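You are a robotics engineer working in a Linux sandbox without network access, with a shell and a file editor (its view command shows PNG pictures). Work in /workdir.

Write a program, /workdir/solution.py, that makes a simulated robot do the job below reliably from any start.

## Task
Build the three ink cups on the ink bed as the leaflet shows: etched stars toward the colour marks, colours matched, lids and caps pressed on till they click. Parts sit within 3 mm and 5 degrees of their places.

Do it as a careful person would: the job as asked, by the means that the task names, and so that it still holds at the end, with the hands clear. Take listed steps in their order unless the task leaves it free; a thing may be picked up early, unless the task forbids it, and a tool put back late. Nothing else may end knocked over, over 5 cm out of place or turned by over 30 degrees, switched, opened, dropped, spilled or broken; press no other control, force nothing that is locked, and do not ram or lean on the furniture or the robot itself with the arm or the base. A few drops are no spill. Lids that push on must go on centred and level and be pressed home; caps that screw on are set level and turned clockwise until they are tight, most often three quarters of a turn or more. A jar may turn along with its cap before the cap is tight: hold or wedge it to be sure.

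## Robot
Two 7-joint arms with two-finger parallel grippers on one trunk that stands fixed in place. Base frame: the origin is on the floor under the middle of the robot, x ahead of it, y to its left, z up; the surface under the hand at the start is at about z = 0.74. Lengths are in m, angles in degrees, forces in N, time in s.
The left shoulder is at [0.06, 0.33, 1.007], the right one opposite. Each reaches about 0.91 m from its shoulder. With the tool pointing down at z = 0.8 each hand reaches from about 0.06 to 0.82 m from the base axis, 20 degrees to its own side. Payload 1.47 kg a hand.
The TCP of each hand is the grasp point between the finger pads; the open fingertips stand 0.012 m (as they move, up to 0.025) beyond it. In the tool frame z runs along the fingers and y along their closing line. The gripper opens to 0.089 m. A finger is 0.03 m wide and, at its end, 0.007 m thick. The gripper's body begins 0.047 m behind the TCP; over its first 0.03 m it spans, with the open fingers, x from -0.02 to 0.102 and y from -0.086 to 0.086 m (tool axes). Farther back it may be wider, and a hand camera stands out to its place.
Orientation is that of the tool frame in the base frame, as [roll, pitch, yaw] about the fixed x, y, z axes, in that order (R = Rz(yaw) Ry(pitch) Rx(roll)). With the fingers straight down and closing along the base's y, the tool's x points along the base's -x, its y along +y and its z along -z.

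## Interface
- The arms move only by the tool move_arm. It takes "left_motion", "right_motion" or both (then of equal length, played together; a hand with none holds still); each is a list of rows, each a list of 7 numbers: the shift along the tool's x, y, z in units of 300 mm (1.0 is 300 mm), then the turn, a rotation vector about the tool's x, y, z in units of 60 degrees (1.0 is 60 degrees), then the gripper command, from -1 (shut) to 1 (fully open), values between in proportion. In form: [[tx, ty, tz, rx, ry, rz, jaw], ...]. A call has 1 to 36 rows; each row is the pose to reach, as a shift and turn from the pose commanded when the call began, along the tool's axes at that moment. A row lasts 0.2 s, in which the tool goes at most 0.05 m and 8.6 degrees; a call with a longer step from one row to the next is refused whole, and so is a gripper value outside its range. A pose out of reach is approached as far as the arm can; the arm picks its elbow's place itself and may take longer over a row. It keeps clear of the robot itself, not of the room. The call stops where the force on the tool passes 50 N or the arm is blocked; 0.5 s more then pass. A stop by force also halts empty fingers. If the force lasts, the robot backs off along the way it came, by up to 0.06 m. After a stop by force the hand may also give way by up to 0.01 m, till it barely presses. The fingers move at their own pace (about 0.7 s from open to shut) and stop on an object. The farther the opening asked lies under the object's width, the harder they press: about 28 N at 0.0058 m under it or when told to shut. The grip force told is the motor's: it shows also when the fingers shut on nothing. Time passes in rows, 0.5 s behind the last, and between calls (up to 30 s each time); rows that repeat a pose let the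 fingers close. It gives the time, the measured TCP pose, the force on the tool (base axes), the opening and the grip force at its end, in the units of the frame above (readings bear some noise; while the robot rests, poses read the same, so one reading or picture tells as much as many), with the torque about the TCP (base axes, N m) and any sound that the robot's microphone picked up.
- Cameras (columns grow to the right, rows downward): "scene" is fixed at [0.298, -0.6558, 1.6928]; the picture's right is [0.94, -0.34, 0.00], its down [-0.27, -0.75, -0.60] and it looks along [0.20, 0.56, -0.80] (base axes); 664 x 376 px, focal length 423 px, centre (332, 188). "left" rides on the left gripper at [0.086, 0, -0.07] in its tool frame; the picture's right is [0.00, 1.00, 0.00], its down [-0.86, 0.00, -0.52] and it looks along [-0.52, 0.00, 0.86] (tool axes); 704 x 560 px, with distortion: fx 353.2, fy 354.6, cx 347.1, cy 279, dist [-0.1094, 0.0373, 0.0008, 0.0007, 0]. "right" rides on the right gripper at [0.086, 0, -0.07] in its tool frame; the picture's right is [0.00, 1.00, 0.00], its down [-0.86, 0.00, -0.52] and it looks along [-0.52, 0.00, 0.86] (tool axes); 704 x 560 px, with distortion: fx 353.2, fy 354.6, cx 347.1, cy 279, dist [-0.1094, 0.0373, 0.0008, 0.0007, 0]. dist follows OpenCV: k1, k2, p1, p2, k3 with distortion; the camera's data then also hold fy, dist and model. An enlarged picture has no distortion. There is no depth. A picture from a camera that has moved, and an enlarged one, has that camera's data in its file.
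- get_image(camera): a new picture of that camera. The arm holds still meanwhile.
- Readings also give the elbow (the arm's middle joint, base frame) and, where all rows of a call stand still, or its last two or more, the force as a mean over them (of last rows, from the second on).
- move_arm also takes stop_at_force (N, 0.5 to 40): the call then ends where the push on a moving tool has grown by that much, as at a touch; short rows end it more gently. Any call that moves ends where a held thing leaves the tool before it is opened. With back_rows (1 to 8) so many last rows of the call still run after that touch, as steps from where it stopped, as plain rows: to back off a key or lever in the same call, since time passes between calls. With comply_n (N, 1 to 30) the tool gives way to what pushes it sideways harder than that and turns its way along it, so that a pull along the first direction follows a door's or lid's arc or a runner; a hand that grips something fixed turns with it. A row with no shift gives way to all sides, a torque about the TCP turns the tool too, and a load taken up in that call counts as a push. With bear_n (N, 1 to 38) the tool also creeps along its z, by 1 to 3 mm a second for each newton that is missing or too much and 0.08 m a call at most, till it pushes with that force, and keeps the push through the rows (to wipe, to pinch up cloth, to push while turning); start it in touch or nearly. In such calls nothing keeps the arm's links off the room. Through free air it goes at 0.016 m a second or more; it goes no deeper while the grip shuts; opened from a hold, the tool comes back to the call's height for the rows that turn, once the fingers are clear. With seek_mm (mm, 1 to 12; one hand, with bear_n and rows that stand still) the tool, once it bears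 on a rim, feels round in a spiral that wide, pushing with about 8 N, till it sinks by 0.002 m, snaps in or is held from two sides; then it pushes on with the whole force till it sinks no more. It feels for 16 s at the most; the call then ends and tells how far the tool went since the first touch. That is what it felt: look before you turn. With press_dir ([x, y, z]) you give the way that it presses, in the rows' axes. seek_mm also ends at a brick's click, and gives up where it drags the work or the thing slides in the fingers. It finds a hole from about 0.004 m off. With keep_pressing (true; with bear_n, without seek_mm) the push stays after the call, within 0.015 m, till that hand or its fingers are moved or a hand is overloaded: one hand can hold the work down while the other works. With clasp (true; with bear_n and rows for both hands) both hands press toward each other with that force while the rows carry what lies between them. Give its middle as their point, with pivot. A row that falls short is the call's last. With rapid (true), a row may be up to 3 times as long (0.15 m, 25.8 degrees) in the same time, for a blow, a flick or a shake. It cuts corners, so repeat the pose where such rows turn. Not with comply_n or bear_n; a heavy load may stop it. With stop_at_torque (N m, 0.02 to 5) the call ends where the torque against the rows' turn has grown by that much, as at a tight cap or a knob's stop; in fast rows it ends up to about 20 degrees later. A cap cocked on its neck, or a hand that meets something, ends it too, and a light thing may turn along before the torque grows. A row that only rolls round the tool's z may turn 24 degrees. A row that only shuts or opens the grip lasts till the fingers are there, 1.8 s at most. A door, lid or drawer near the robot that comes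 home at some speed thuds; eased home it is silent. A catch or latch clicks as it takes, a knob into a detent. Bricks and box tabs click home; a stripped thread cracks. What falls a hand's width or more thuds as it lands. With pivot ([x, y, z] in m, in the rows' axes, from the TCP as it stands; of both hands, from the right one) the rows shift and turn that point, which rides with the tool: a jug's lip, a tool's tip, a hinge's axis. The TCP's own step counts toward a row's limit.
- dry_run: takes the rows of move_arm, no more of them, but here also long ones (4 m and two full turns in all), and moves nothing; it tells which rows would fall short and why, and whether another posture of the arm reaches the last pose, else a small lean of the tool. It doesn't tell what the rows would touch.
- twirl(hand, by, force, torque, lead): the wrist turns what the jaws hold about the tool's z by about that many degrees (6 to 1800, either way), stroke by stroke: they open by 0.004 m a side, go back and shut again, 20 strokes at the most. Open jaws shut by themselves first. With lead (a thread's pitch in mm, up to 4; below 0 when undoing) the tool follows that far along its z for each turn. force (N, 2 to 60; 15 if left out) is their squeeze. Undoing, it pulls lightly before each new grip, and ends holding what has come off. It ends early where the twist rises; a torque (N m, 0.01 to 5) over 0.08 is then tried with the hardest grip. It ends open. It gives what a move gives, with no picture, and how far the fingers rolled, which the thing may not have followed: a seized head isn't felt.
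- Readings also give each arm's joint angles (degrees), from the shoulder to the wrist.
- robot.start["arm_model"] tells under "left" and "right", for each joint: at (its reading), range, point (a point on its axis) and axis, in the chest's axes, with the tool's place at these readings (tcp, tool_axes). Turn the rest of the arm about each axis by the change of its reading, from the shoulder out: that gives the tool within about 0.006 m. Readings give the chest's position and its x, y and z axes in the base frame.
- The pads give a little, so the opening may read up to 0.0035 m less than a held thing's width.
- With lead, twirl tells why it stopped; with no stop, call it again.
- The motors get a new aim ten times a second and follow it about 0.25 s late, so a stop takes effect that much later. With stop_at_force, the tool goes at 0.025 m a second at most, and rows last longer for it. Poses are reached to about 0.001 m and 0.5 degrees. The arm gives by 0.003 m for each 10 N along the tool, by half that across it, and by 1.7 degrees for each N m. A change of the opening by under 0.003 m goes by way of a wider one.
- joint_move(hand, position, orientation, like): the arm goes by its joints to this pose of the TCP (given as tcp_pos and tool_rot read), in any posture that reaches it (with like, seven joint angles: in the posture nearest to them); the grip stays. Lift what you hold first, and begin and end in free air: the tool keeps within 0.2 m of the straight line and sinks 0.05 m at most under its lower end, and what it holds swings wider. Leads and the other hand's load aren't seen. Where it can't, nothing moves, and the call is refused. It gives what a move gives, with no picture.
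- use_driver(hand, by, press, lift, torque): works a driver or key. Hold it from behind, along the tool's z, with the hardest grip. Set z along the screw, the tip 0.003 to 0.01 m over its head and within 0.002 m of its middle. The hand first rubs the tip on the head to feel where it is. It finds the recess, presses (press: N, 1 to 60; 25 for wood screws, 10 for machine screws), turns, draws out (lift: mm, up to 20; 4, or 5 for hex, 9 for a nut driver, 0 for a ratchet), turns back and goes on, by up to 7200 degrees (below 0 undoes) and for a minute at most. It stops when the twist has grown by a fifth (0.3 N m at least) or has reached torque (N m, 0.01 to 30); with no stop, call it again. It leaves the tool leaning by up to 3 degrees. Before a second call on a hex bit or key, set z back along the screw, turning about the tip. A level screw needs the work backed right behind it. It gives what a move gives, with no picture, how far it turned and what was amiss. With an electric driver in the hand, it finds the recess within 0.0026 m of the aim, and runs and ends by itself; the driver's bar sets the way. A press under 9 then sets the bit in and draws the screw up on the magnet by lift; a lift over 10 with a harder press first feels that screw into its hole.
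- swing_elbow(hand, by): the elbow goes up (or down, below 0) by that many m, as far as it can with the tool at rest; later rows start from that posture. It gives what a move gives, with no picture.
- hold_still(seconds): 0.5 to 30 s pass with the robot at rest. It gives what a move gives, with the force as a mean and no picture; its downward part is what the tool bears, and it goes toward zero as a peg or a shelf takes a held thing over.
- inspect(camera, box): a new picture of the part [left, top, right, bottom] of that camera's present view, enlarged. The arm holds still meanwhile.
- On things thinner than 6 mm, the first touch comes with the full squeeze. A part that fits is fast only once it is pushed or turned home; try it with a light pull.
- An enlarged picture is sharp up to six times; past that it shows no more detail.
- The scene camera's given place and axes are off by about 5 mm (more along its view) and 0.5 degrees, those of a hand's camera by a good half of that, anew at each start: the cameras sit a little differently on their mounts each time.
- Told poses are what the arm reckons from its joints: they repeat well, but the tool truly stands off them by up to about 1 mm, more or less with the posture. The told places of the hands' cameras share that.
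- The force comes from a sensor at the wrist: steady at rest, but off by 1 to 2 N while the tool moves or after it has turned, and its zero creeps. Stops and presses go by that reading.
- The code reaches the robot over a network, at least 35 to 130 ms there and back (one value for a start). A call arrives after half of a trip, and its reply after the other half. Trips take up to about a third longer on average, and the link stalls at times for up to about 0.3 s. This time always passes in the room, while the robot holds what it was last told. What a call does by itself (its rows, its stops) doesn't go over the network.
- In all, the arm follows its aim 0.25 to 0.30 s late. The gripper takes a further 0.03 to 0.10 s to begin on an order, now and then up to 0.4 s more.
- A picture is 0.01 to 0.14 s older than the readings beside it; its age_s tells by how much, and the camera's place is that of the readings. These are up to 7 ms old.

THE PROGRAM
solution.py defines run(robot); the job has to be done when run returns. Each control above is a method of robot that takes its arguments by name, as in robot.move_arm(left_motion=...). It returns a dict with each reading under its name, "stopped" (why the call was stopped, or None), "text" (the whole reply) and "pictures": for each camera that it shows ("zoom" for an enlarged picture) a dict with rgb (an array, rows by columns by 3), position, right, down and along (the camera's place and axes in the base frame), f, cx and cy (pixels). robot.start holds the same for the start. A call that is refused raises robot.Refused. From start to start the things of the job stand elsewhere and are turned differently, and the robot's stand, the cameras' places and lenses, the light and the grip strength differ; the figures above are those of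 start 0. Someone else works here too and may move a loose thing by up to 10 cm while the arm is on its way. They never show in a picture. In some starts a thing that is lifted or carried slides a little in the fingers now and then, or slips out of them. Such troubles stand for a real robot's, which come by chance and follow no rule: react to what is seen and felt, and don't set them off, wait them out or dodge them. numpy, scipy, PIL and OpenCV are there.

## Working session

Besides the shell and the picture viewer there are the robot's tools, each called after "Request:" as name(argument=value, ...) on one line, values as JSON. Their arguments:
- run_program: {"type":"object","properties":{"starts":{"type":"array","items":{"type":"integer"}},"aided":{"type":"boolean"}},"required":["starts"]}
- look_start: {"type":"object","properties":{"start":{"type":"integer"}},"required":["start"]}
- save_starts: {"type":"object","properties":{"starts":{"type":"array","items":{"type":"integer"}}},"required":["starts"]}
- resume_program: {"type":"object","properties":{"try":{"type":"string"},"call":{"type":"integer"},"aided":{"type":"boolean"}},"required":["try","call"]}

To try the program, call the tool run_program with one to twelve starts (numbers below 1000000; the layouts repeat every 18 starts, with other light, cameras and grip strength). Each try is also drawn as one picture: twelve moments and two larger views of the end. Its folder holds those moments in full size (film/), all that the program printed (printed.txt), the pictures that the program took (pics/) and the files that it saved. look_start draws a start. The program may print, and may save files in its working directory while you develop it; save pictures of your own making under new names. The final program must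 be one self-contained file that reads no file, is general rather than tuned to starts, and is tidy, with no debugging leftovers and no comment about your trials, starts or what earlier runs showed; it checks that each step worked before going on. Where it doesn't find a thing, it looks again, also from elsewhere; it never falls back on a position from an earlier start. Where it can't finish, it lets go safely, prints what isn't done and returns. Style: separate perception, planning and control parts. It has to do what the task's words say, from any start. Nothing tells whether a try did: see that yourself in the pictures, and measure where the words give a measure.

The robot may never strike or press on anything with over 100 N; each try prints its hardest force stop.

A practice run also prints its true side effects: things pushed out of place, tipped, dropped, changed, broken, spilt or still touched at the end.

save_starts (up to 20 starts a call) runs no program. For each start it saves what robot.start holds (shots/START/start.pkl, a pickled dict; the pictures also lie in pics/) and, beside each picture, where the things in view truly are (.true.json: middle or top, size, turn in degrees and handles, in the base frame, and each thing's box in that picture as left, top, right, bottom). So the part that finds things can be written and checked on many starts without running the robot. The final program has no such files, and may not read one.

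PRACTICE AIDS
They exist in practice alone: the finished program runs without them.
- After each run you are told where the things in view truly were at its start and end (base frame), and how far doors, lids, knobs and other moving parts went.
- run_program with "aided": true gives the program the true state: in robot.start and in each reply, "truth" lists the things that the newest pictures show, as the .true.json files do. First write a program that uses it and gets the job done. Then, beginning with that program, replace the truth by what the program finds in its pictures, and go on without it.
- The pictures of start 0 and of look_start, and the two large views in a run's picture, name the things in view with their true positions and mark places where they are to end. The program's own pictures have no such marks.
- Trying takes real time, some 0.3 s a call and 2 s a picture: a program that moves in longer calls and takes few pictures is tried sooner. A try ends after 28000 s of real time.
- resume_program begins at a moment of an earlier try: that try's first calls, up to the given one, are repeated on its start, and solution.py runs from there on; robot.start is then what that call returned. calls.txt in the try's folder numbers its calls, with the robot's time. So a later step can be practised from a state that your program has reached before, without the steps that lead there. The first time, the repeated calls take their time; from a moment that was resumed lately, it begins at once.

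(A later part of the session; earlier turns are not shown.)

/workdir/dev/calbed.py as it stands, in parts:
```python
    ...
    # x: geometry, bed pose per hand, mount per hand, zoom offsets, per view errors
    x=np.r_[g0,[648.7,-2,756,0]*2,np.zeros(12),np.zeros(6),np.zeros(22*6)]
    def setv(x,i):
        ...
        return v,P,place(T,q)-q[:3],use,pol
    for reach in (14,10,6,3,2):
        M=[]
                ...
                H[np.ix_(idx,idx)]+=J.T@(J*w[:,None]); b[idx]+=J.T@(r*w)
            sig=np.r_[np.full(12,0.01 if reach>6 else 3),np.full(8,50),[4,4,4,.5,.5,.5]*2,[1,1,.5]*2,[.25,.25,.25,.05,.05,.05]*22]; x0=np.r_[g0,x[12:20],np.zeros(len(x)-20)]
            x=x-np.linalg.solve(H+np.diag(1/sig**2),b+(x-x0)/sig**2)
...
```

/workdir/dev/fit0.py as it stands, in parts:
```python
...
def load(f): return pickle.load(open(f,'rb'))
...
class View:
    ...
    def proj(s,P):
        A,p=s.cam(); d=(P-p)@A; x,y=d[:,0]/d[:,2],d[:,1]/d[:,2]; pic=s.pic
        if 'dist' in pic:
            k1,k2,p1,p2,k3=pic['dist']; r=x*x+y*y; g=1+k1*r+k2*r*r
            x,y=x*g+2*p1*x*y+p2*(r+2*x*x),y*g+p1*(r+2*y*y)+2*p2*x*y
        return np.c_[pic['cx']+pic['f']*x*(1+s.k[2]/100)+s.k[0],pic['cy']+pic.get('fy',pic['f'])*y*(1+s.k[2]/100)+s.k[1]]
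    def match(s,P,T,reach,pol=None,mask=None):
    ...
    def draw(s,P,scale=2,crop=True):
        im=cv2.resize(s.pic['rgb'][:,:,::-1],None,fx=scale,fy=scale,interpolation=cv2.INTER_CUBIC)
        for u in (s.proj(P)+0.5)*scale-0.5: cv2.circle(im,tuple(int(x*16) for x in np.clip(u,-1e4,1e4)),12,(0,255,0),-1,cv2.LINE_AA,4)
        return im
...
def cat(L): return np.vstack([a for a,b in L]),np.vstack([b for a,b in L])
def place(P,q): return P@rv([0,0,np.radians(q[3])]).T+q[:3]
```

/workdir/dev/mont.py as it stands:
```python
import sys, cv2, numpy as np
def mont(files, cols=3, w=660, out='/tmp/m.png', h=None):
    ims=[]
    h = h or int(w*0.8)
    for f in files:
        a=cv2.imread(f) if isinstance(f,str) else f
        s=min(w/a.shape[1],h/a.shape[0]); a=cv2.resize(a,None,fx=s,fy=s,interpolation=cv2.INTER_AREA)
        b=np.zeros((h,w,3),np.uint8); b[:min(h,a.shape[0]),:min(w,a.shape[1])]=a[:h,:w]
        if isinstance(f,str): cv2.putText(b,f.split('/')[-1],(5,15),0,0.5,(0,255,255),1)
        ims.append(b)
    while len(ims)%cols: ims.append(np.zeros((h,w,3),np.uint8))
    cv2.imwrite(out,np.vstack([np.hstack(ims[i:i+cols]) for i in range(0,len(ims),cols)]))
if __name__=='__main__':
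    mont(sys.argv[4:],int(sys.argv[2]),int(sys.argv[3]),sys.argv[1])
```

View /tmp/m.png

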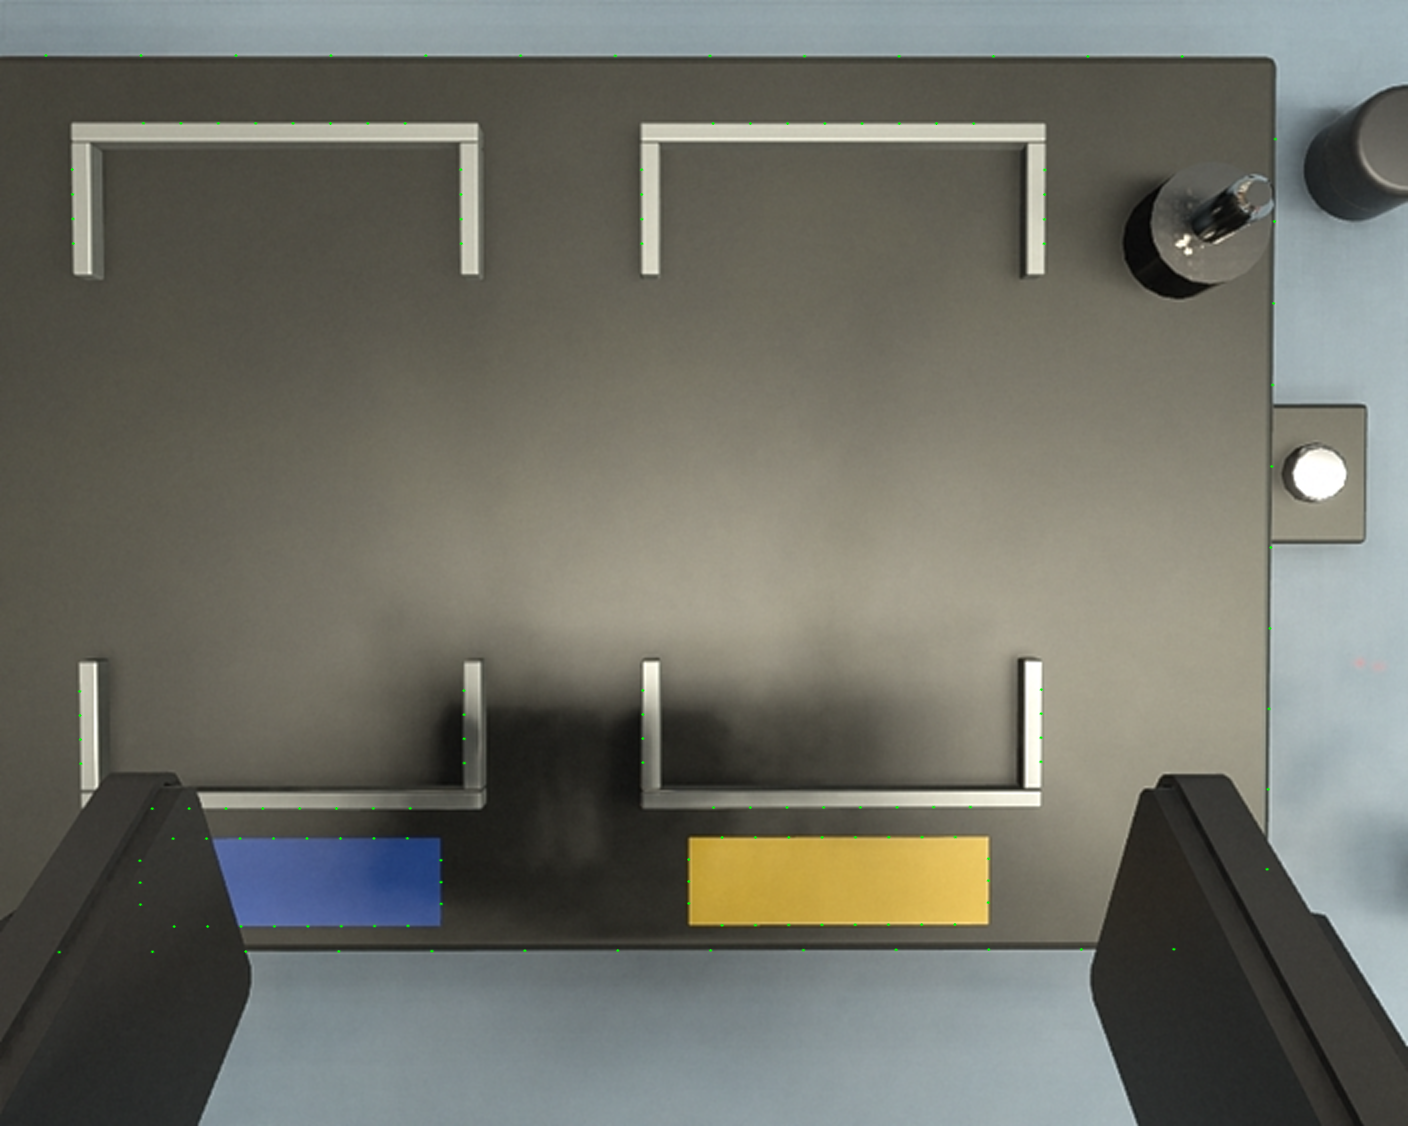

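```bash
cd /workdir/dev; sed -i "s/+s.k\[0\],/+s.k[0]-0.5,/; s/+s.k\[1\]\]/+s.k[1]-0.5]/" fit0.py; sed -i "s/\[1,1,.5\]\*2/[.001,.001,.001]*2/; s/^g0=.*/g0=np.array([88,-73.1,-59,24,4,50.7,53.4,28.7,31.4,-77.5,65.5,157.3])/; s/\[648.7,-2,756,0\]/[650,0,754.5,0]/; s/(14,10,6,3,2)/(10,6,3,2)/" calbed.py; python3 calbed.py | head -9
cat > prof.py <<'EOF'
from fit0 import *
x=np.load('cal0.npy'); MOUNT={'right':x[20:26],'left':x[26:32]}
def getv(f,h):
    v=View(load(f)); v.m=MOUNT[h]; return v
def inside_fn(profile):
    m=np.zeros((800,400),np.uint8); cv2.fillPoly(m,[np.int32(np.array(profile)*10)],1); 
    m=cv2.erode(m,np.ones((3,3),np.uint8))
    def f(P):
        r=np.int32(np.hypot(P[...,0],P[...,1])*10); z=np.int32(P[...,2]*10)
        return (m[np.clip(z,0,799),np.clip(r,0,399)]>0)&(z>=0)
    return f
def circ(r,z,n=72):
    a=np.arange(n)*2*np.pi/n+0.02
    return np.c_[r*np.cos(a),r*np.sin(a),np.full(n,z)],np.c_[-np.sin(a),np.cos(a),0*a]
def visible(P,c,ins):
    d=c-P; d/=np.linalg.norm(d,axis=1)[:,None]; s=np.r_[0.5:6:0.5,6:70:1.0]
    return ~ins(P[:,None]+d[:,None]*s[None,:,None]).any(1)
def fitprof(V,c0,profile,circles,zfix=None,reaches=(25,14,8,5,3,3)):
    ins=inside_fn(profile); C0=np.array(circles,float); x=np.r_[c0,C0.ravel(),np.zeros(3*len(V))]; x0=x.copy(); n=len(C0)
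    def pts(x,i): 
        P,T=cat([circ(*c) for c in x[3:3+2*n].reshape(-1,2)]); return P+x[:3]+x[3+2*n+3*i:][:3],T
    vis=[visible(cat([circ(*c) for c in C0])[0],v.p-c0,ins) for v in V]
    for k,reach in enumerate(reaches):
        M=[v.match(*pts(x,i),reach) for i,v in enumerate(V)]
        sig=np.r_[5,5,0.3,np.full(2*n,0.02 if k<2 else 0.7),np.full(3*len(V),0.1)]
        def res(x): return np.concatenate([((v.proj(pts(x,i)[0])-M[i][0])*M[i][1]).sum(1)*M[i][2]*vis[i]/0.4 for i,v in enumerate(V)])
        for it in range(4):
            r=res(x); J=np.array([(res(x+0.01*e)-r)/0.01 for e in np.eye(len(x))]).T; w=1/(1+(r*0.4/(0.2*reach))**2)
            x=x-np.linalg.solve(J.T@(J*w[:,None])+np.diag(1/sig**2),J.T@(r*w)+(x-x0)/sig**2)
    print('centre',x[:3]); print(x[3:3+2*n].reshape(-1,2).round(2).tolist())
    return [v.draw(pts(x,i)[0][vis[i]],1) for i,v in enumerate(V)]
if __name__=='__main__':
    d='/workdir/runs/005_start0/'; ims=[]
    def VV(n,k,h): return [getv(d+'%s%d_z.pkl'%(n,i),h) for i in range(k)]
    ims+=fitprof(VV('ring',3,'left'),[774,279,739.5],[(21.3,0),(25,0),(25,12.3),(24.3,13),(22,13),(21.3,12.3)],[(25,0),(25,12.3),(24.3,13),(22,13),(21.3,12.3),(21.3,0)])
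    ims+=fitprof(VV('barrel',3,'left'),[629,288,739.5],[(17,0),(20.5,0),(20.5,5),(25,5),(25,42),(24,43),(22,43),(21.2,42),(21.2,37),(17,37)],[(25,5),(25,42),(24,43),(22,43),(21.2,42),(21.2,37),(17,37),(17,0)])
    ims+=fitprof(VV('core',2,'right'),[429,-125,740.5],[(0,0),(13,0),(13,16),(7,16),(7,35),(20.5,35),(20.5,38),(6,38),(6,54),(0,54)],[(13,0),(13,16),(20.5,35),(20.5,38),(6,38),(6,53.5)])
    ims+=fitprof(VV('lid',2,'right'),[491,-249,740.5],[(0,0),(28.5,0),(28.5,21),(26.5,23),(6,23),(6,29),(5,30),(0,30)],[(28.5,0),(28.5,21),(26.5,23),(6,23),(6,29),(5,30),(3.8,30)])
    ims+=fitprof(VV('cap',2,'right'),[686,-397,740.5],[(0,0),(9,0),(9,16),(0,16)],[(9,0),(8.7,15.5)],reaches=(50,30,14,8,5,3))
    mont(ims,4,500,'/tmp/m.png')
EOF
python3 prof.py
```

```text
10 0.17625835106126397
6 0.1218104371871562
3 0.11646574709404173
2 0.1095397801430246
{'pitch': 88.16, 'mx0': -73.3, 'mx1': -59.09, 'my': 24.15, 'fh': 3.89, 'xi': 50.93, 'xo': 53.34, 'yi': 28.79, 'yo': 31.33, 'bx0': -77.55, 'bx1': 65.51, 'by': 157.57}
[650.519   0.946 755.064   0.118 650.357  -0.003 753.605   0.001] 
 [[ 1.742 -0.965  1.753 -0.465  0.251 -0.294]
 [ 1.286  1.128 -0.374 -0.295  0.125 -0.107]] [ 0.     0.     0.001  0.    -0.    -0.001]
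[[ 0.313  0.14  -0.111  0.006  0.063  0.002]
centre [773.789 279.565 739.156]
[[24.83, 0.55], [24.85, 11.9], [24.85, 11.92], [20.8, 11.9], [20.8, 11.9], [20.81, 0.55]]
centre [629.391 288.639 739.148]
[[24.82, 6.64], [24.14, 40.87], [23.87, 42.54], [21.63, 42.56], [21.63, 42.57], [22.52, 35.49], [16.84, 36.6], [16.85, -0.18]]
centre [ 429.381 -124.338  740.318]
[[12.94, 0.05], [12.97, 15.13], [20.42, 34.96], [20.47, 38.08], [6.0, 38.12], [5.71, 53.17]]
centre [ 491.012 -247.43   740.255]
[[28.34, -0.98], [28.43, 20.58], [25.92, 23.1], [5.98, 23.11], [3.93, 29.62], [3.93, 29.62], [3.93, 29.62]]
centre [ 687.334 -394.049  740.345]
[[8.9, -0.74], [9.96, 15.39]]
```

View /tmp/m.png

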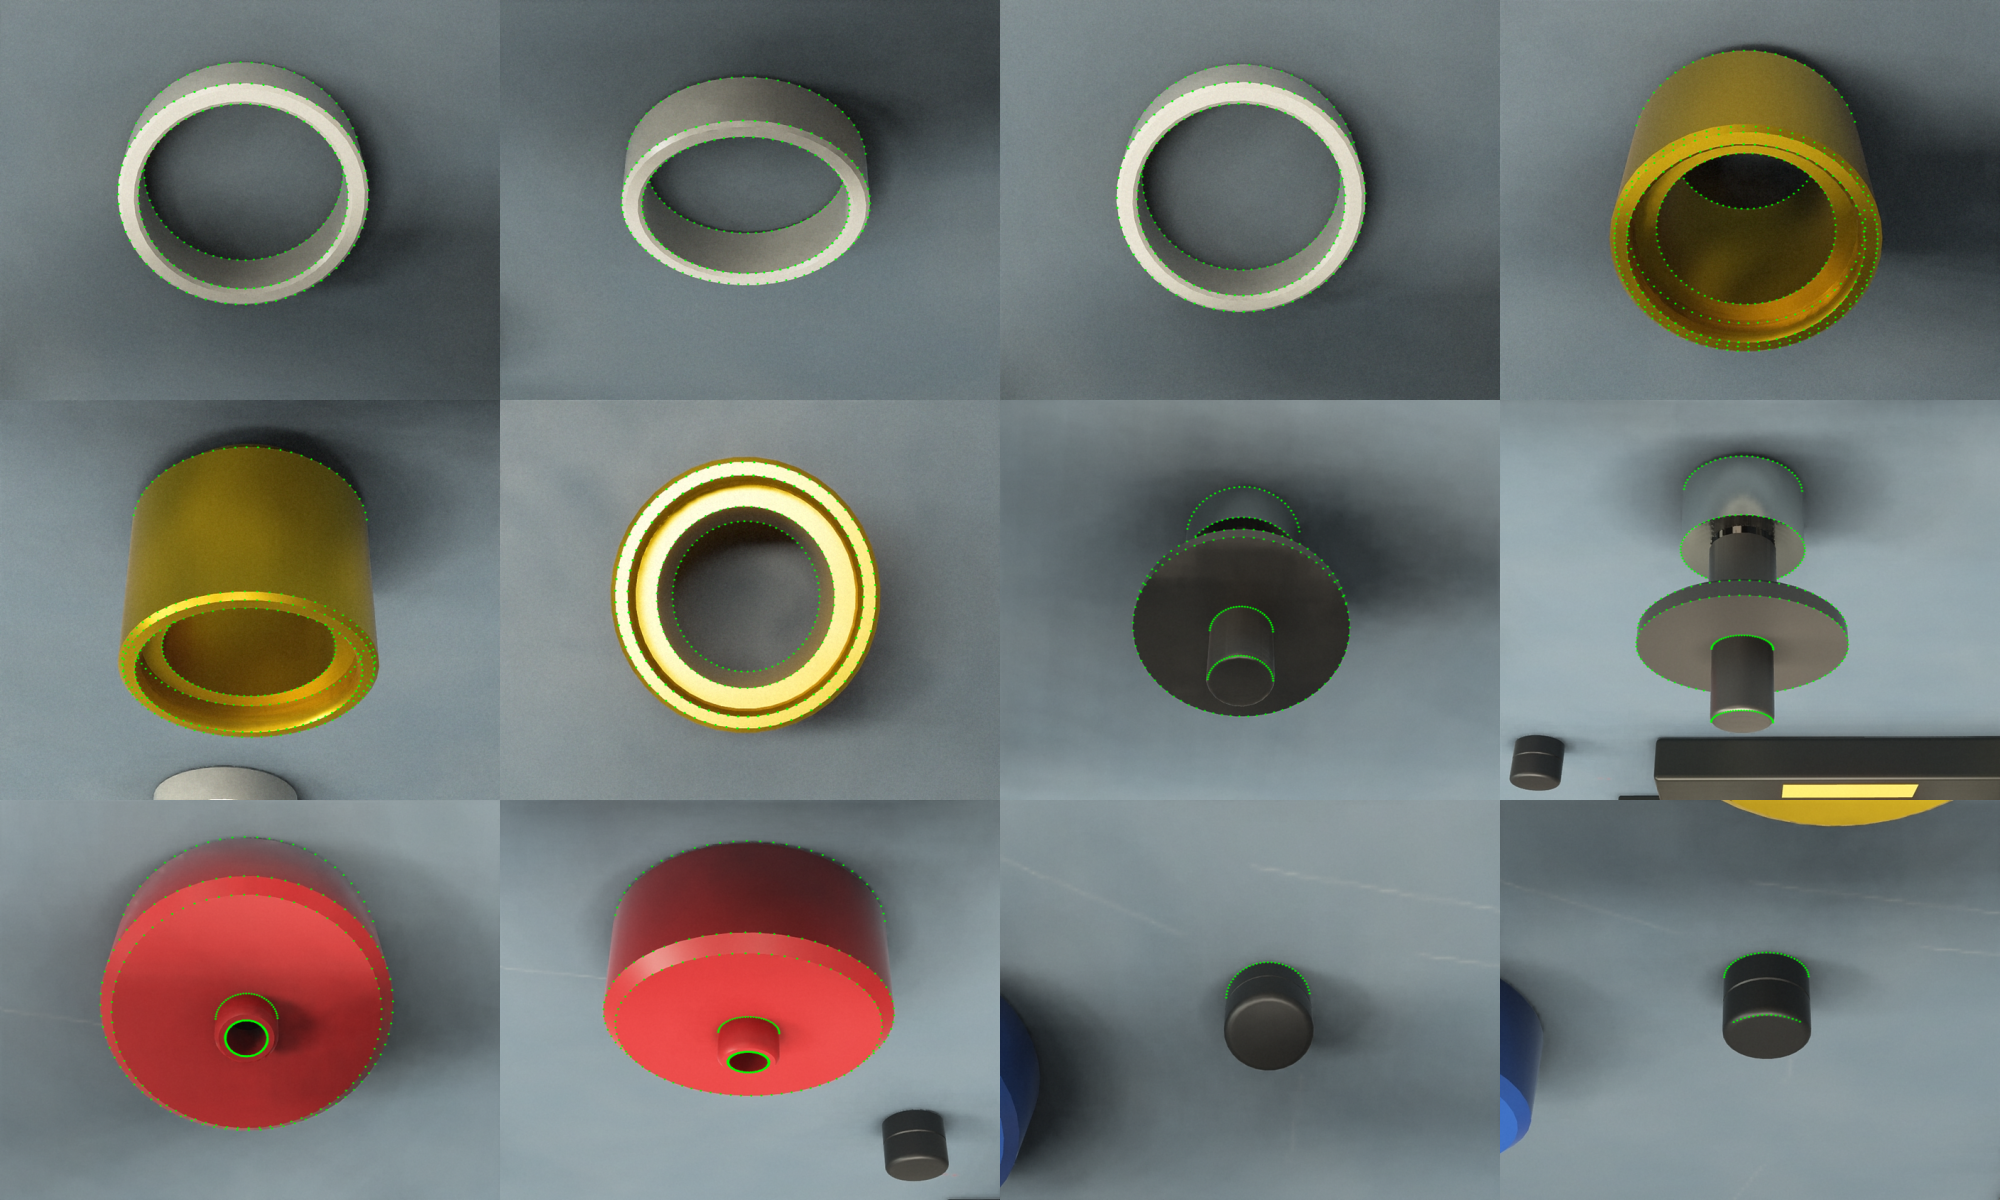

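```bash
cd /workdir/dev; cat > prof2.py <<'EOF'
from prof import *
def genfit(V,fn,x0,sig,names,reaches=(10,6,4,3,2),first=4,tr=0.15):
    n=len(x0); x=np.r_[x0,np.zeros(3*len(V))].astype(float); X0=x.copy(); sig=np.r_[sig,np.full(3*len(V),tr)]
    def pts(x,i):
        P,T,use=fn(x[:n],V[i].p); return P+x[n+3*i:][:3],T,use
    for k,reach in enumerate(reaches):
        M=[]
        for i,v in enumerate(V):
            P,T,use=pts(x,i); u,nn,w=v.match(P,T,reach*v.pic['f']/353 if v.pic['f']<700 else reach*2); M.append((u,nn,w*use))
        s=sig.copy()
        if k<1: s[first:n]=0.01
        def res(x): return np.concatenate([((v.proj(pts(x,i)[0])-M[i][0])*M[i][1]).sum(1)*M[i][2]/0.4 for i,v in enumerate(V)])
        for it in range(3):
            r=res(x); J=np.array([(res(x+0.01*e)-r)/0.01 for e in np.eye(len(x))]).T; w=1/(1+(r*0.4/(0.2*reach))**2)
            x=x-np.linalg.solve(J.T@(J*w[:,None])+np.diag(1/s**2),J.T@(r*w)+(x-X0)/s**2)
    print(dict(zip(names.split(),x[:n].round(2).tolist())))
    out=[]
    for i,v in enumerate(V):
        P,T,use=pts(x,i); out.append((v,P[use]))
    return out
def crop(v,P,scale=3,pad=12):
    uv=v.proj(P); h,w=v.im.shape[:2]; uv=uv[(uv>0).all(1)&(uv[:,0]<w)&(uv[:,1]<h)]
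    im=v.draw(P,scale)
    if not len(uv): return im
    a=np.int32(np.maximum(uv.min(0)-pad,0)*scale); b=np.int32((uv.max(0)+pad)*scale)
    return im[a[1]:b[1],a[0]:b[0]]
def frame(x,c):
    q=x[:4]; t,rw,rh,hx,hr,pitch,px,py,pr,L,W=x[4:]
    c=(c-q[:3])@rv([0,0,np.radians(q[3])]); S=[];U=[]
    def add(s,u): S.append(s); U.append(np.broadcast_to(u,len(s[0])))
    for (cx,cy,r) in [(hx,k*pitch,hr) for k in(-1,0,1)]+[(px,k*py,pr) for k in (-1,1)]:
        P,T=circ(r,t,36); n=P/r; P=P+[cx,cy,0]; near=((c-P)[:,:2]*n[:,:2]).sum(1)>0
        hid=P[:,0]+(c[0]-P[:,0])*(rh-t)/(c[2]-t)>W-rw-1
        add((P,T),~hid)
    add(seg([-W,-L,t],[-W,L,t],30),True); add(seg([-W,-L,0],[-W,L,0],30),c[0]<-W-20)
    add(seg([W,-L,rh],[W,L,rh],30),c[0]<W); add(seg([W-rw,-L,rh],[W-rw,L,rh],30),c[0]>W);add(seg([W,-L,0],[W,L,0],30),c[0]>W+20)
    for s in(-1,1): add(seg([-W,s*L,t],[W-rw-15,s*L,t],8),s*c[1]<L); add(seg([W-rw,s*L,rh],[W,s*L,rh],3),s*c[1]<L)
    P,T=cat(S); return place(P,q),place(T,q)-q[:3],np.concatenate(U)
def pins(x,c):
    q=x[:4]; px,py,R,h,r,H=x[4:]; S=[];U=[]; c=c-q[:3]
    for s in(-1,1):
        o=np.array([px,s*py,0])
        for rr,z,k in((R,0,1),(R,h,0),(r,h,1),(r,H,-1)):
            P,T=circ(rr,z,36); f=(P[:,:2]/rr*(c-o-P)[:,:2]).sum(1)/np.linalg.norm((c-o)[:2])
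            S.append((P+o,T)); U.append(k*f>=0 if k else f>-0.6)
    P,T=cat(S); return place(P,q),place(T,q)-q[:3],np.concatenate(U)
def cap(x,c):
    r,h=x[3:]; S=[];U=[]; c=c-x[:3]
    for rr,z,k in((r,0,1),(r-.3,h,-1)):
        P,T=circ(rr,z,36); f=(P[:,:2]/rr*(c-P)[:,:2]).sum(1); S.append((P,T)); U.append(k*f>0)
    P,T=cat(S); return P+x[:3],T,np.concatenate(U)
if __name__=='__main__':
    d='/workdir/runs/006_start0/'; e='/workdir/runs/005_start0/'
    V=[getv(d+'cal_right_%d.pkl'%k,'right') for k in (4,5,9,10)]+[getv(e+n+'_z.pkl','right') for n in('frame0','frame1','bed1')]
    o=genfit(V,frame,[797,-165,740.3,180,3,6,20,-4,26,88,12,141,4,154,36],[3,3,.3,1]+[2]*11,'x y z yaw t rw rh hx hr pitch px py pr L W',reaches=(8,8,6,4,3,2))
    ims=[crop(*a) for a in o]
    V=[getv(d+'cal_right_%d.pkl'%k,'right') for k in (1,2,3,4,6,7,8,9,10)]+[getv(e+n+'_z.pkl','right') for n in('pin','bed2')]
    o=genfit(V,pins,[650.5,0.95,755.05,0.1,36,141,9,12,3,26],[.01]*4+[2]*6,'x y z yaw px py R h r H',reaches=(8,8,6,4,3,2),first=6)
    ims+=[crop(o[k][0],o[k][1][o[k][1][:,1]<0],6) for k in (4,6,9)]
    V=[getv(e+n+'_z.pkl','right') for n in('cap0','cap1')]
    o=genfit(V,cap,[687.3,-394,740.3,9,16],[2,2,.1,1,2],'x y z r h',first=5); ims+=[crop(*a) for a in o]
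    mont(ims,4,500,'/tmp/m.png')
EOF
python3 prof2.py
```

```text
{'x': 797.76, 'y': -164.67, 'z': 740.39, 'yaw': 180.34, 't': 1.33, 'rw': 3.76, 'rh': 18.36, 'hx': -2.64, 'hr': 25.67, 'pitch': 88.07, 'px': 13.3, 'py': 142.17, 'pr': 3.57, 'L': 154.08, 'W': 35.66}
{'x': 650.5, 'y': 0.95, 'z': 755.05, 'yaw': 0.12, 'px': 35.94, 'py': 142.31, 'R': 8.99, 'h': 10.8, 'r': 2.79, 'H': 23.65}
{'x': 686.97, 'y': -394.07, 'z': 740.28, 'r': 8.93, 'h': 13.97}
```

View /tmp/m.png

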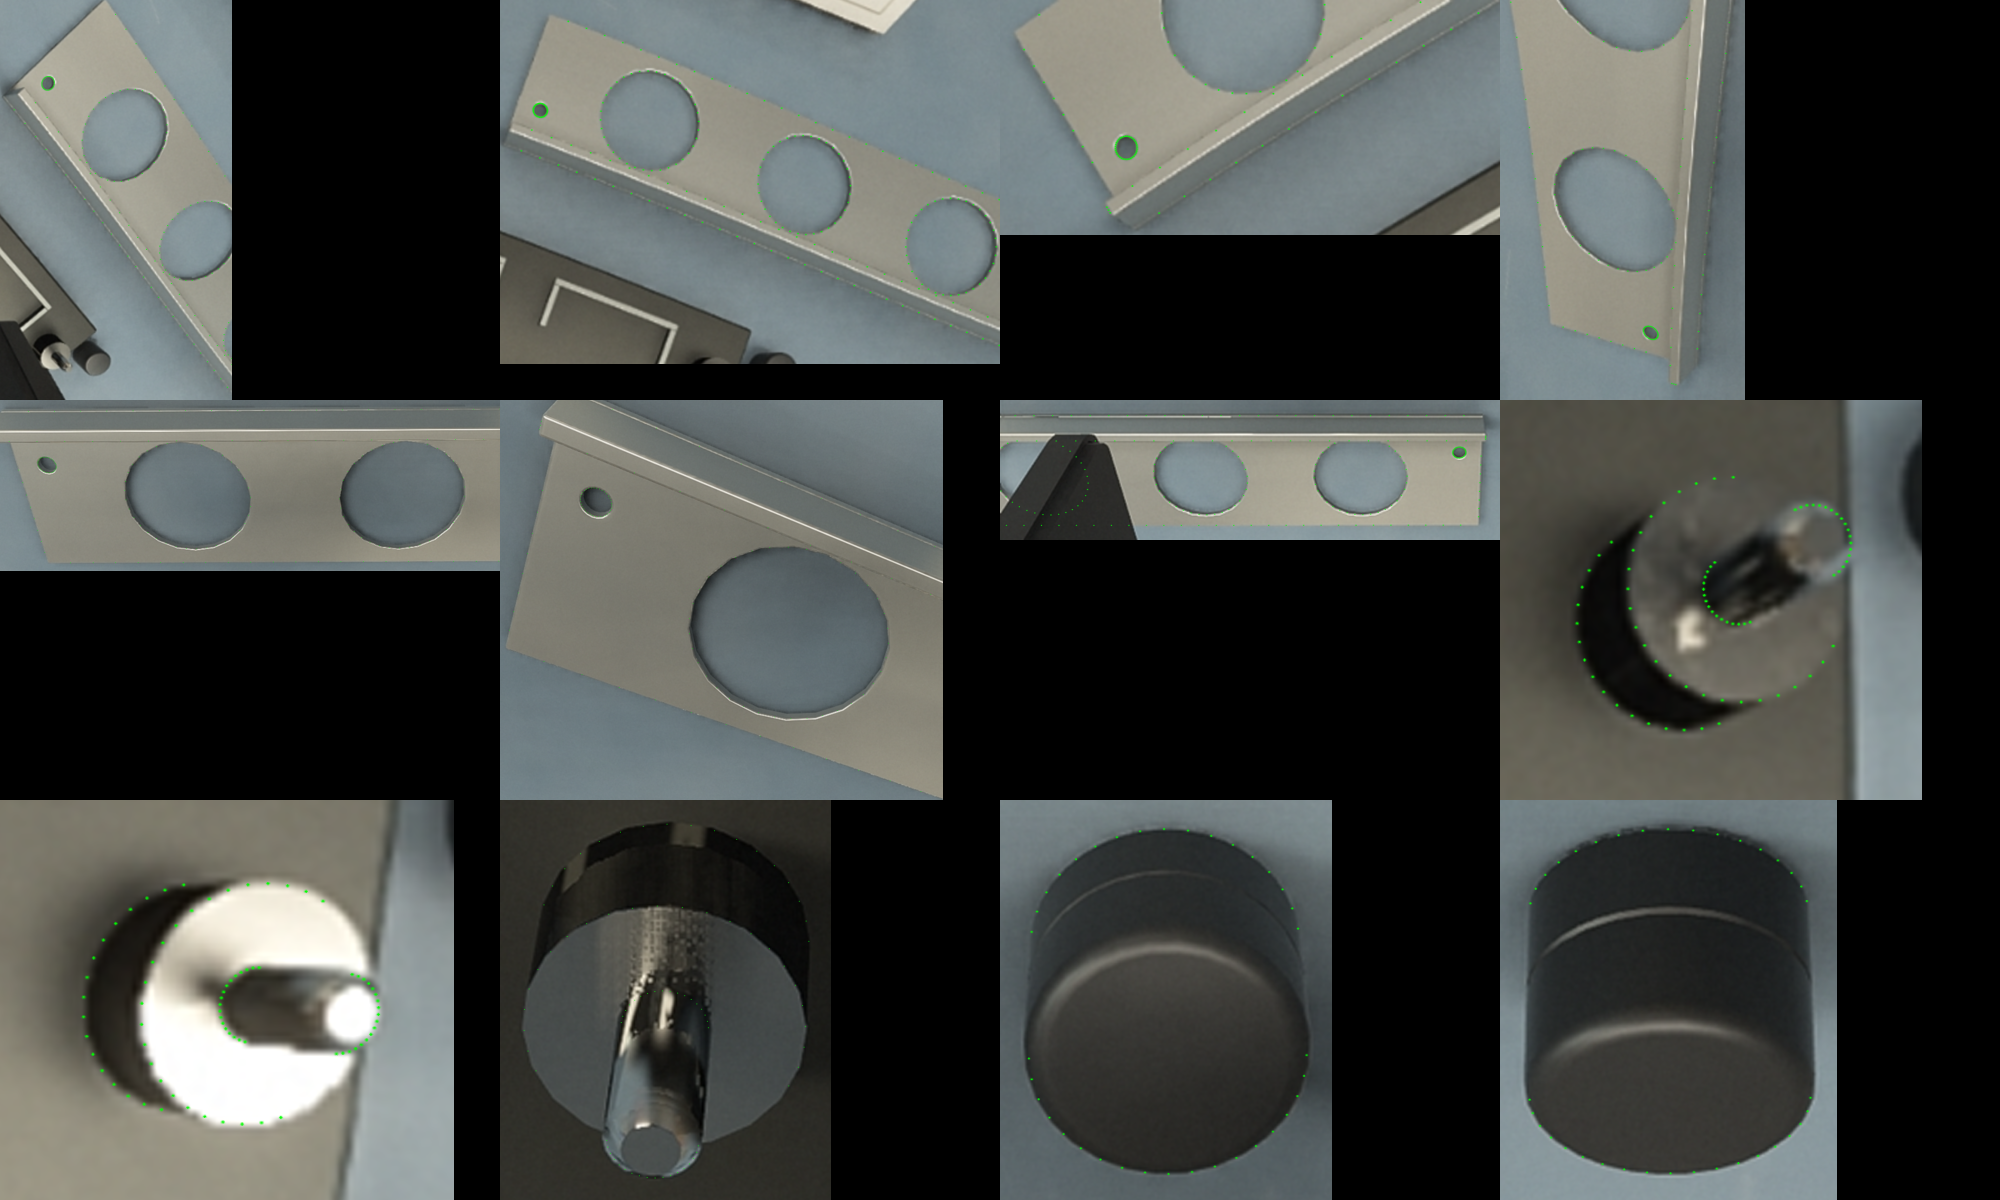

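```bash
cd /workdir; cat > dev/base3.py <<'EOF'
import numpy as np, cv2, pickle, time
from scipy.spatial.transform import Rotation
np.set_printoptions(suppress=True, linewidth=200)
FLIP = np.diag([1., -1., -1.])
def attitude(az, tilt=0., roll=0.):
    return Rotation.from_euler('ZXY', [az, roll, -tilt], degrees=True).as_matrix() @ FLIP
CAM = np.array([86, 0, -70.]); ALONG = np.array([-0.517, 0, 0.856])
def ext(w): return 25.0 - 55 + np.sqrt(55**2 - ((w - 18) / 2) ** 2)
def stretch(side, q):
    z = attitude(*q[3:])[:, 2]; d = np.array([60, 330 * side, 1007]) - (np.array(q[:3]) - 247 * z)
    h = d @ z; return np.hypot(np.linalg.norm(d - h * z) - 76, h)
class Arm:
    def __init__(s, robot, hand):
        s.r, s.h = robot, hand
        s.side = 1 if hand == 'left' else -1
        s.cmd = np.array([0, 0, 0, -180. * s.side, 0, 0]); s.jaw = 1.0
        s.read(robot.start); s.cmd = s.pose.copy(); s.truth = robot.start.get('truth')
    def read(s, rep):
        s.rep = rep
        s.p = np.array(rep[s.h + '_tcp_pos']) * 1000; s.R = Rotation.from_euler('xyz', rep[s.h + '_tool_rot'], degrees=True).as_matrix()
        a, r, t = Rotation.from_matrix(s.R @ FLIP).as_euler('ZXY', degrees=True)
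        a += 360 * round((s.cmd[3] - a) / 360)
        s.pose = np.r_[s.p, a, -t, r]
        s.F = np.array(rep[s.h + '_contact_force']); s.w = rep[s.h + '_grip_width'] * 1000
    def go(s, *goals, w=None, step=45, turn=7.5, **kw):
        if w is not None: s.jaw = float(np.clip(w / 44.4 - 1, -1, 1))
        path = []; a = s.cmd
        for g in goals:
            g = np.r_[g, a[len(g):]]
            n = int(max(1, np.ceil(np.linalg.norm((g - a)[:3]) / step), np.ceil(np.linalg.norm((g - a)[3:]) / turn)))
            path += [a + (g - a) * k / n for k in range(1, n + 1)]; a = g
        while path:
            part, path = path[:36], path[36:]; R = attitude(*s.cmd[3:]); a = s.cmd
            rows = [list(R.T @ (q[:3] - a[:3]) / 300) + list(Rotation.from_matrix(R.T @ attitude(*q[3:])).as_rotvec(degrees=True) / 60) + [s.jaw] for q in part]
            s.cmd = part[-1]
            if 'press_dir' in kw: kw['press_dir'] = list(R.T @ np.array([0, 0, -1.]))
            rep = s.r.move_arm(**{s.h + '_motion': rows}, **kw)
            s.read(rep)
            if rep['stopped']:
                d = (s.cmd - a)[:3]; k = (s.p - a[:3]) @ d / max(d @ d, 1e-9); s.cmd = a + (s.cmd - a) * k; break
            elif np.linalg.norm(s.p - s.cmd[:3]) > 6 or 'bear_n' in kw: s.cmd = s.pose.copy()
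        return rep
    def up(s, dz, **kw): return s.go(s.cmd + [0, 0, dz, 0, 0, 0], **kw)
    def grip(s, w): return s.go(s.cmd, w=w)
    def aim(s, P, az, tilt, dist, roll=0):
        R = attitude(az, tilt, roll)
        return np.r_[np.array(P) - R @ (CAM + dist * ALONG), az, tilt, roll]
    def shot(s, name, box=None, cam=None):
        cam = cam or s.h
        rep = s.r.get_image(camera=cam) if box is None else s.r.inspect(camera=cam, box=box)
        pic = rep['pictures'][cam if box is None else 'zoom']; s.truth = rep.get('truth')
        pic['rep'] = {k: v for k, v in s.rep.items() if k not in ('pictures', 'truth')}; pic['hand'] = s.h; pic['box'] = box; pic['truth'] = s.truth
        keep(name, pic); return pic
    def thing(s, name, near):
        T = s.truth['things'] if isinstance(s.truth, dict) else s.truth
        return min((t for t in T if t['name'] == name), key=lambda t: np.linalg.norm(np.array(t['centre'][:2]) * 1000 - near[:2]))
    def say(s, tag=''):
        extra = [l[:170] for l in s.rep['text'].split('\n') if not l.startswith(('left_', 'right_', 'chest', 'clock')) and 'joints allow' not in l]
        print(tag, s.h, np.round(s.pose, 1), 'dev', np.round((s.pose - s.cmd)[:3], 1), 'F', s.F, 'T', s.rep[s.h + '_wrist_torque'], 'w %.1f' % s.w, s.rep[s.h + '_gripper_force'], extra, [k for k in s.rep if not k.startswith(('left', 'right', 'chest', 'clock', 'text', 'stopped', 'truth', 'pictures'))])
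def keep(name, pic):
    cv2.imwrite(name + '.png', pic['rgb'][:, :, ::-1])
    pickle.dump(pic, open(name + '.pkl', 'wb'))
def grasp(c, base, tip, w, az, tilt):
    R = attitude(az, tilt); s = np.sin(np.radians(tilt)); rise = min(2.5, 15 * s); k = 15 - rise / max(s, 1e-6) if s > 0 else 0
    return np.r_[np.array([c[0], c[1], base + tip + rise]) - R @ [-k, 0, ext(w)], az, tilt, 0]
EOF
cat dev/base3.py > solution.py; cat >> solution.py <<'EOF'
def run(robot):
    R = Arm(robot, 'right'); L = Arm(robot, 'left')
    f = R.thing('cup frame', np.array([800,0])); print(f)
    psi = f['yaw'] + 90; c = np.array(f['centre']) * 1000; u = np.array([np.cos(np.radians(psi)), np.sin(np.radians(psi)), 0])
    rib = c + 33.7 * u; rib[2] = 740
    for roll in range(0, 50):
        tilt = 15; az = psi + 90; A = attitude(az, tilt, -roll)
        low = min((A @ [x, y, ext(16)])[2] for x in (-15, 15) for y in (-15, 15))
        mid = A @ [-3, 0, ext(16)]; z = 740 + 3.5 - low
        t = (755 - (z + mid[2])) / -A[2, 2]; P = mid - t * A[:, 2]
        q = np.r_[rib[:2] - P[:2], z, az, tilt, -roll]
        if stretch(-1, q) < 644: break
    print('roll', roll, q, stretch(-1, q), t)
    L.go([450, 330, 1000, -90, 0, 0]); L.go(L.aim(rib + [-30, 0, 20], 90, -25, 260)); L.say('watch')
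    pre = q + [-20, -8, 30, 0, 0, 0]
    R.go([600, -100, 950, az, tilt, -roll], pre, w=16); R.say('pre'); R.shot('a0'); L.shot('b0', [200, 160, 500, 400])
    R.go(q + [0, 0, 15, 0, 0, 0]); R.go(q, step=5, stop_at_force=5); R.say('down'); R.shot('a1'); L.shot('b1', [200, 160, 500, 400])
    R.grip(0); R.say('shut'); R.shot('a2'); L.shot('b2', [200, 160, 500, 400]); print(L.thing('cup frame', c))
    for k in range(3):
        R.go(R.cmd + [-4 - 4 * k, 0, 17, 0, 0, 0], step=4); R.say('up'); R.shot('a%d' % (3 + k)); L.shot('b%d' % (3 + k), [200, 160, 500, 400]); print(L.thing('cup frame', c))
    R.go([700, -30, 860, az, tilt, 0]); R.say('level'); R.shot('a6'); L.shot('b6'); print(L.thing('cup frame', c))
    R.read(robot.hold_still(seconds=10)); R.say('later'); R.shot('a7'); L.shot('b7'); print(L.thing('cup frame', c))
EOF
```

```text
(no output)
```

Request:
run_program(starts=[10], aided=true)

```text
start 10: the program ran to its end; ended at 36 s after 27 calls; force stops 0; side effects: ib frame is still touched; picture: runs/008_start10/film.png
truly, at the start (base frame, m): etched plate middle [0.598, 0.485, 0.745], turned -120.0 degrees; etched plate middle [0.485, 0.36, 0.745], turned -143.0 degrees; etched plate middle [0.514, -0.053, 0.745], turned 63.0 degrees; cup frame middle [0.829, -0.033, 0.75], turned -83.0 degrees; doctor ring middle [0.461, 0.045, 0.746], turned 71.0 degrees; doctor ring middle [0.544, 0.146, 0.746], turned 120.0 degrees; doctor ring middle [0.641, 0.307, 0.746], turned -149.0 degrees; cup barrel middle [0.715, 0.209, 0.761], turned 48.0 degrees; cup barrel middle [0.715, 0.469, 0.761], turned 78.0 degrees; cup barrel middle [0.793, 0.296, 0.761], turned -96.0 degrees; magnet core middle [0.675, -0.246, 0.767], turned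 176.0 degrees; magnet core middle [0.565, -0.26, 0.767], turned -110.0 degrees; magnet core middle [0.722, -0.508, 0.767], turned 21.0 degrees; cup lid middle [0.642, -0.427, 0.755], turned 89.0 degrees; cup lid middle [0.919, -0.271, 0.755], turned 18.0 degrees; cup lid middle [0.805, -0.247, 0.755], turned 19.0 degrees
truly, at the end (base frame, m): etched plate middle [0.598, 0.485, 0.745], turned -120.0 degrees; etched plate middle [0.485, 0.36, 0.745], turned -143.0 degrees; etched plate middle [0.514, -0.053, 0.745], turned 63.0 degrees; cup frame middle [0.666, -0.031, 0.829], turned -83.0 degrees; doctor ring middle [0.461, 0.045, 0.746], turned 71.0 degrees; doctor ring middle [0.544, 0.146, 0.746], turned 120.0 degrees; doctor ring middle [0.641, 0.307, 0.746], turned -149.0 degrees; cup barrel middle [0.715, 0.209, 0.761], turned 48.0 degrees; cup barrel middle [0.715, 0.469, 0.761], turned 78.0 degrees; magnet core middle [0.675, -0.246, 0.767], turned 176.0 degrees; magnet core middle [0.565, -0.26, 0.767], turned -110.0 degrees; magnet core middle [0.722, -0.508, 0.767], turned 21.0 degrees; cup lid middle [0.642, -0.427, 0.755], turned 89.0 degrees; cup lid middle [0.919, -0.271, 0.755], turned 18.0 degrees; cup lid middle [0.805, -0.247, 0.755], turned 19.0 degrees; ink cup leaflet middle [1.002, 0.095, 0.873], turned -91.0 degrees
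{'name': 'cup frame', 'centre': [0.829, -0.033, 0.75], 'size': [0.308, 0.072, 0.02], 'yaw': -83.0, 'tilt': 0, 'foot_top_z': [0.74, 0.76]}
roll 34 [849.39354526 -33.91819718 775.1188938   97.          15.         -34.        ] 641.8918992404662 0.6709108466619643
watch left [686.8 175.6 923.8  21.9 -15.4  -0.1] dev [0. 0. 0.] F [ 2.8 -0.1 -1.1] T [0.07, 0.49, -0.13] w 88.8 0.1 ['left hand out of reach, approached as far as the arm can: row 16 (row 16: the arm is stretched; short by 0.011 m and 4.0 degrees)'] []
pre right [829.7 -42.4 805.7  97.1  15.  -34. ] dev [ 0.3 -0.5  0.6] F [-0.9 -1.   1. ] T [0.14, -0.1, 0.01] w 15.6 0.0 [] []
down right [849.1 -34.  775.7  97.2  14.9 -34.1] dev [-0.3 -0.1  0.6] F [0.1 0.9 1.2] T [-0.06, 0.04, -0.02] w 15.6 0.1 [] []
shut right [848.9 -34.  776.1  96.9  15.2 -33.7] dev [-0.5 -0.1  1. ] F [1.1 1.1 2.3] T [0.05, 0.19, -0.12] w 10.0 27.9 [] []
{'name': 'cup frame', 'centre': [0.828, -0.034, 0.75], 'size': [0.308, 0.072, 0.02], 'yaw': -82.0, 'tilt': 0, 'foot_top_z': [0.74, 0.76]}
up right [845.  -34.2 792.4  97.1  15.  -33.8] dev [-0.4 -0.3  0.3] F [-0.7 -0.2  1.3] T [-0.1, 0.15, -0.08] w 7.6 28.6 [] []
{'name': 'cup frame', 'centre': [0.826, -0.034, 0.758], 'size': [0.308, 0.072, 0.02], 'yaw': -81.0, 'tilt': 13, 'foot_top_z': [0.74, 0.776]}
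up right [837.6 -33.3 808.5  97.3  14.7 -33.8] dev [ 0.2  0.6 -0.6] F [-0.1 -0.3 -0.1] T [-0.04, 0.12, 0.07] w 5.6 27.7 [] []
{'name': 'cup frame', 'centre': [0.824, -0.032, 0.766], 'size': [0.308, 0.072, 0.02], 'yaw': -82.0, 'tilt': 29, 'foot_top_z': [0.74, 0.792]}
up right [825.7 -34.8 825.5  97.1  15.  -34.1] dev [ 0.3 -0.9 -0.6] F [-0.1  0.3 -2. ] T [-0.04, 0.0, -0.04] w 5.3 26.5 [] []
{'name': 'cup frame', 'centre': [0.813, -0.033, 0.781], 'size': [0.308, 0.072, 0.02], 'yaw': -83.0, 'tilt': 33, 'foot_top_z': [0.752, 0.81]}
level right [700.7 -30.9 859.9  96.8  15.    0.2] dev [ 0.7 -0.9 -0.1] F [-0.2  0.6 -1.3] T [-0.11, -0.08, -0.02] w 4.8 26.7 [] []
{'name': 'cup frame', 'centre': [0.666, -0.031, 0.829], 'size': [0.308, 0.072, 0.02], 'yaw': -83.0, 'tilt': 1, 'foot_top_z': [0.817, 0.841]}
later right [700.2 -30.6 860.2  96.8  15.    0.2] dev [ 0.2 -0.6  0.2] F [ 0.3  0.3 -1.6] T [-0.07, -0.01, 0.0] w 4.8 26.3 [] []
{'name': 'cup frame', 'centre': [0.666, -0.031, 0.829], 'size': [0.308, 0.072, 0.02], 'yaw': -83.0, 'tilt': 1, 'foot_top_z': [0.818, 0.841]}
```

```bash
cd /workdir/runs/008_start10; python3 ../../dev/mont.py /tmp/m.png 4 500 a1.png a2.png a4.png a6.png b1.png b2.png b4.png b6.png
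```

```text
(no output)
```

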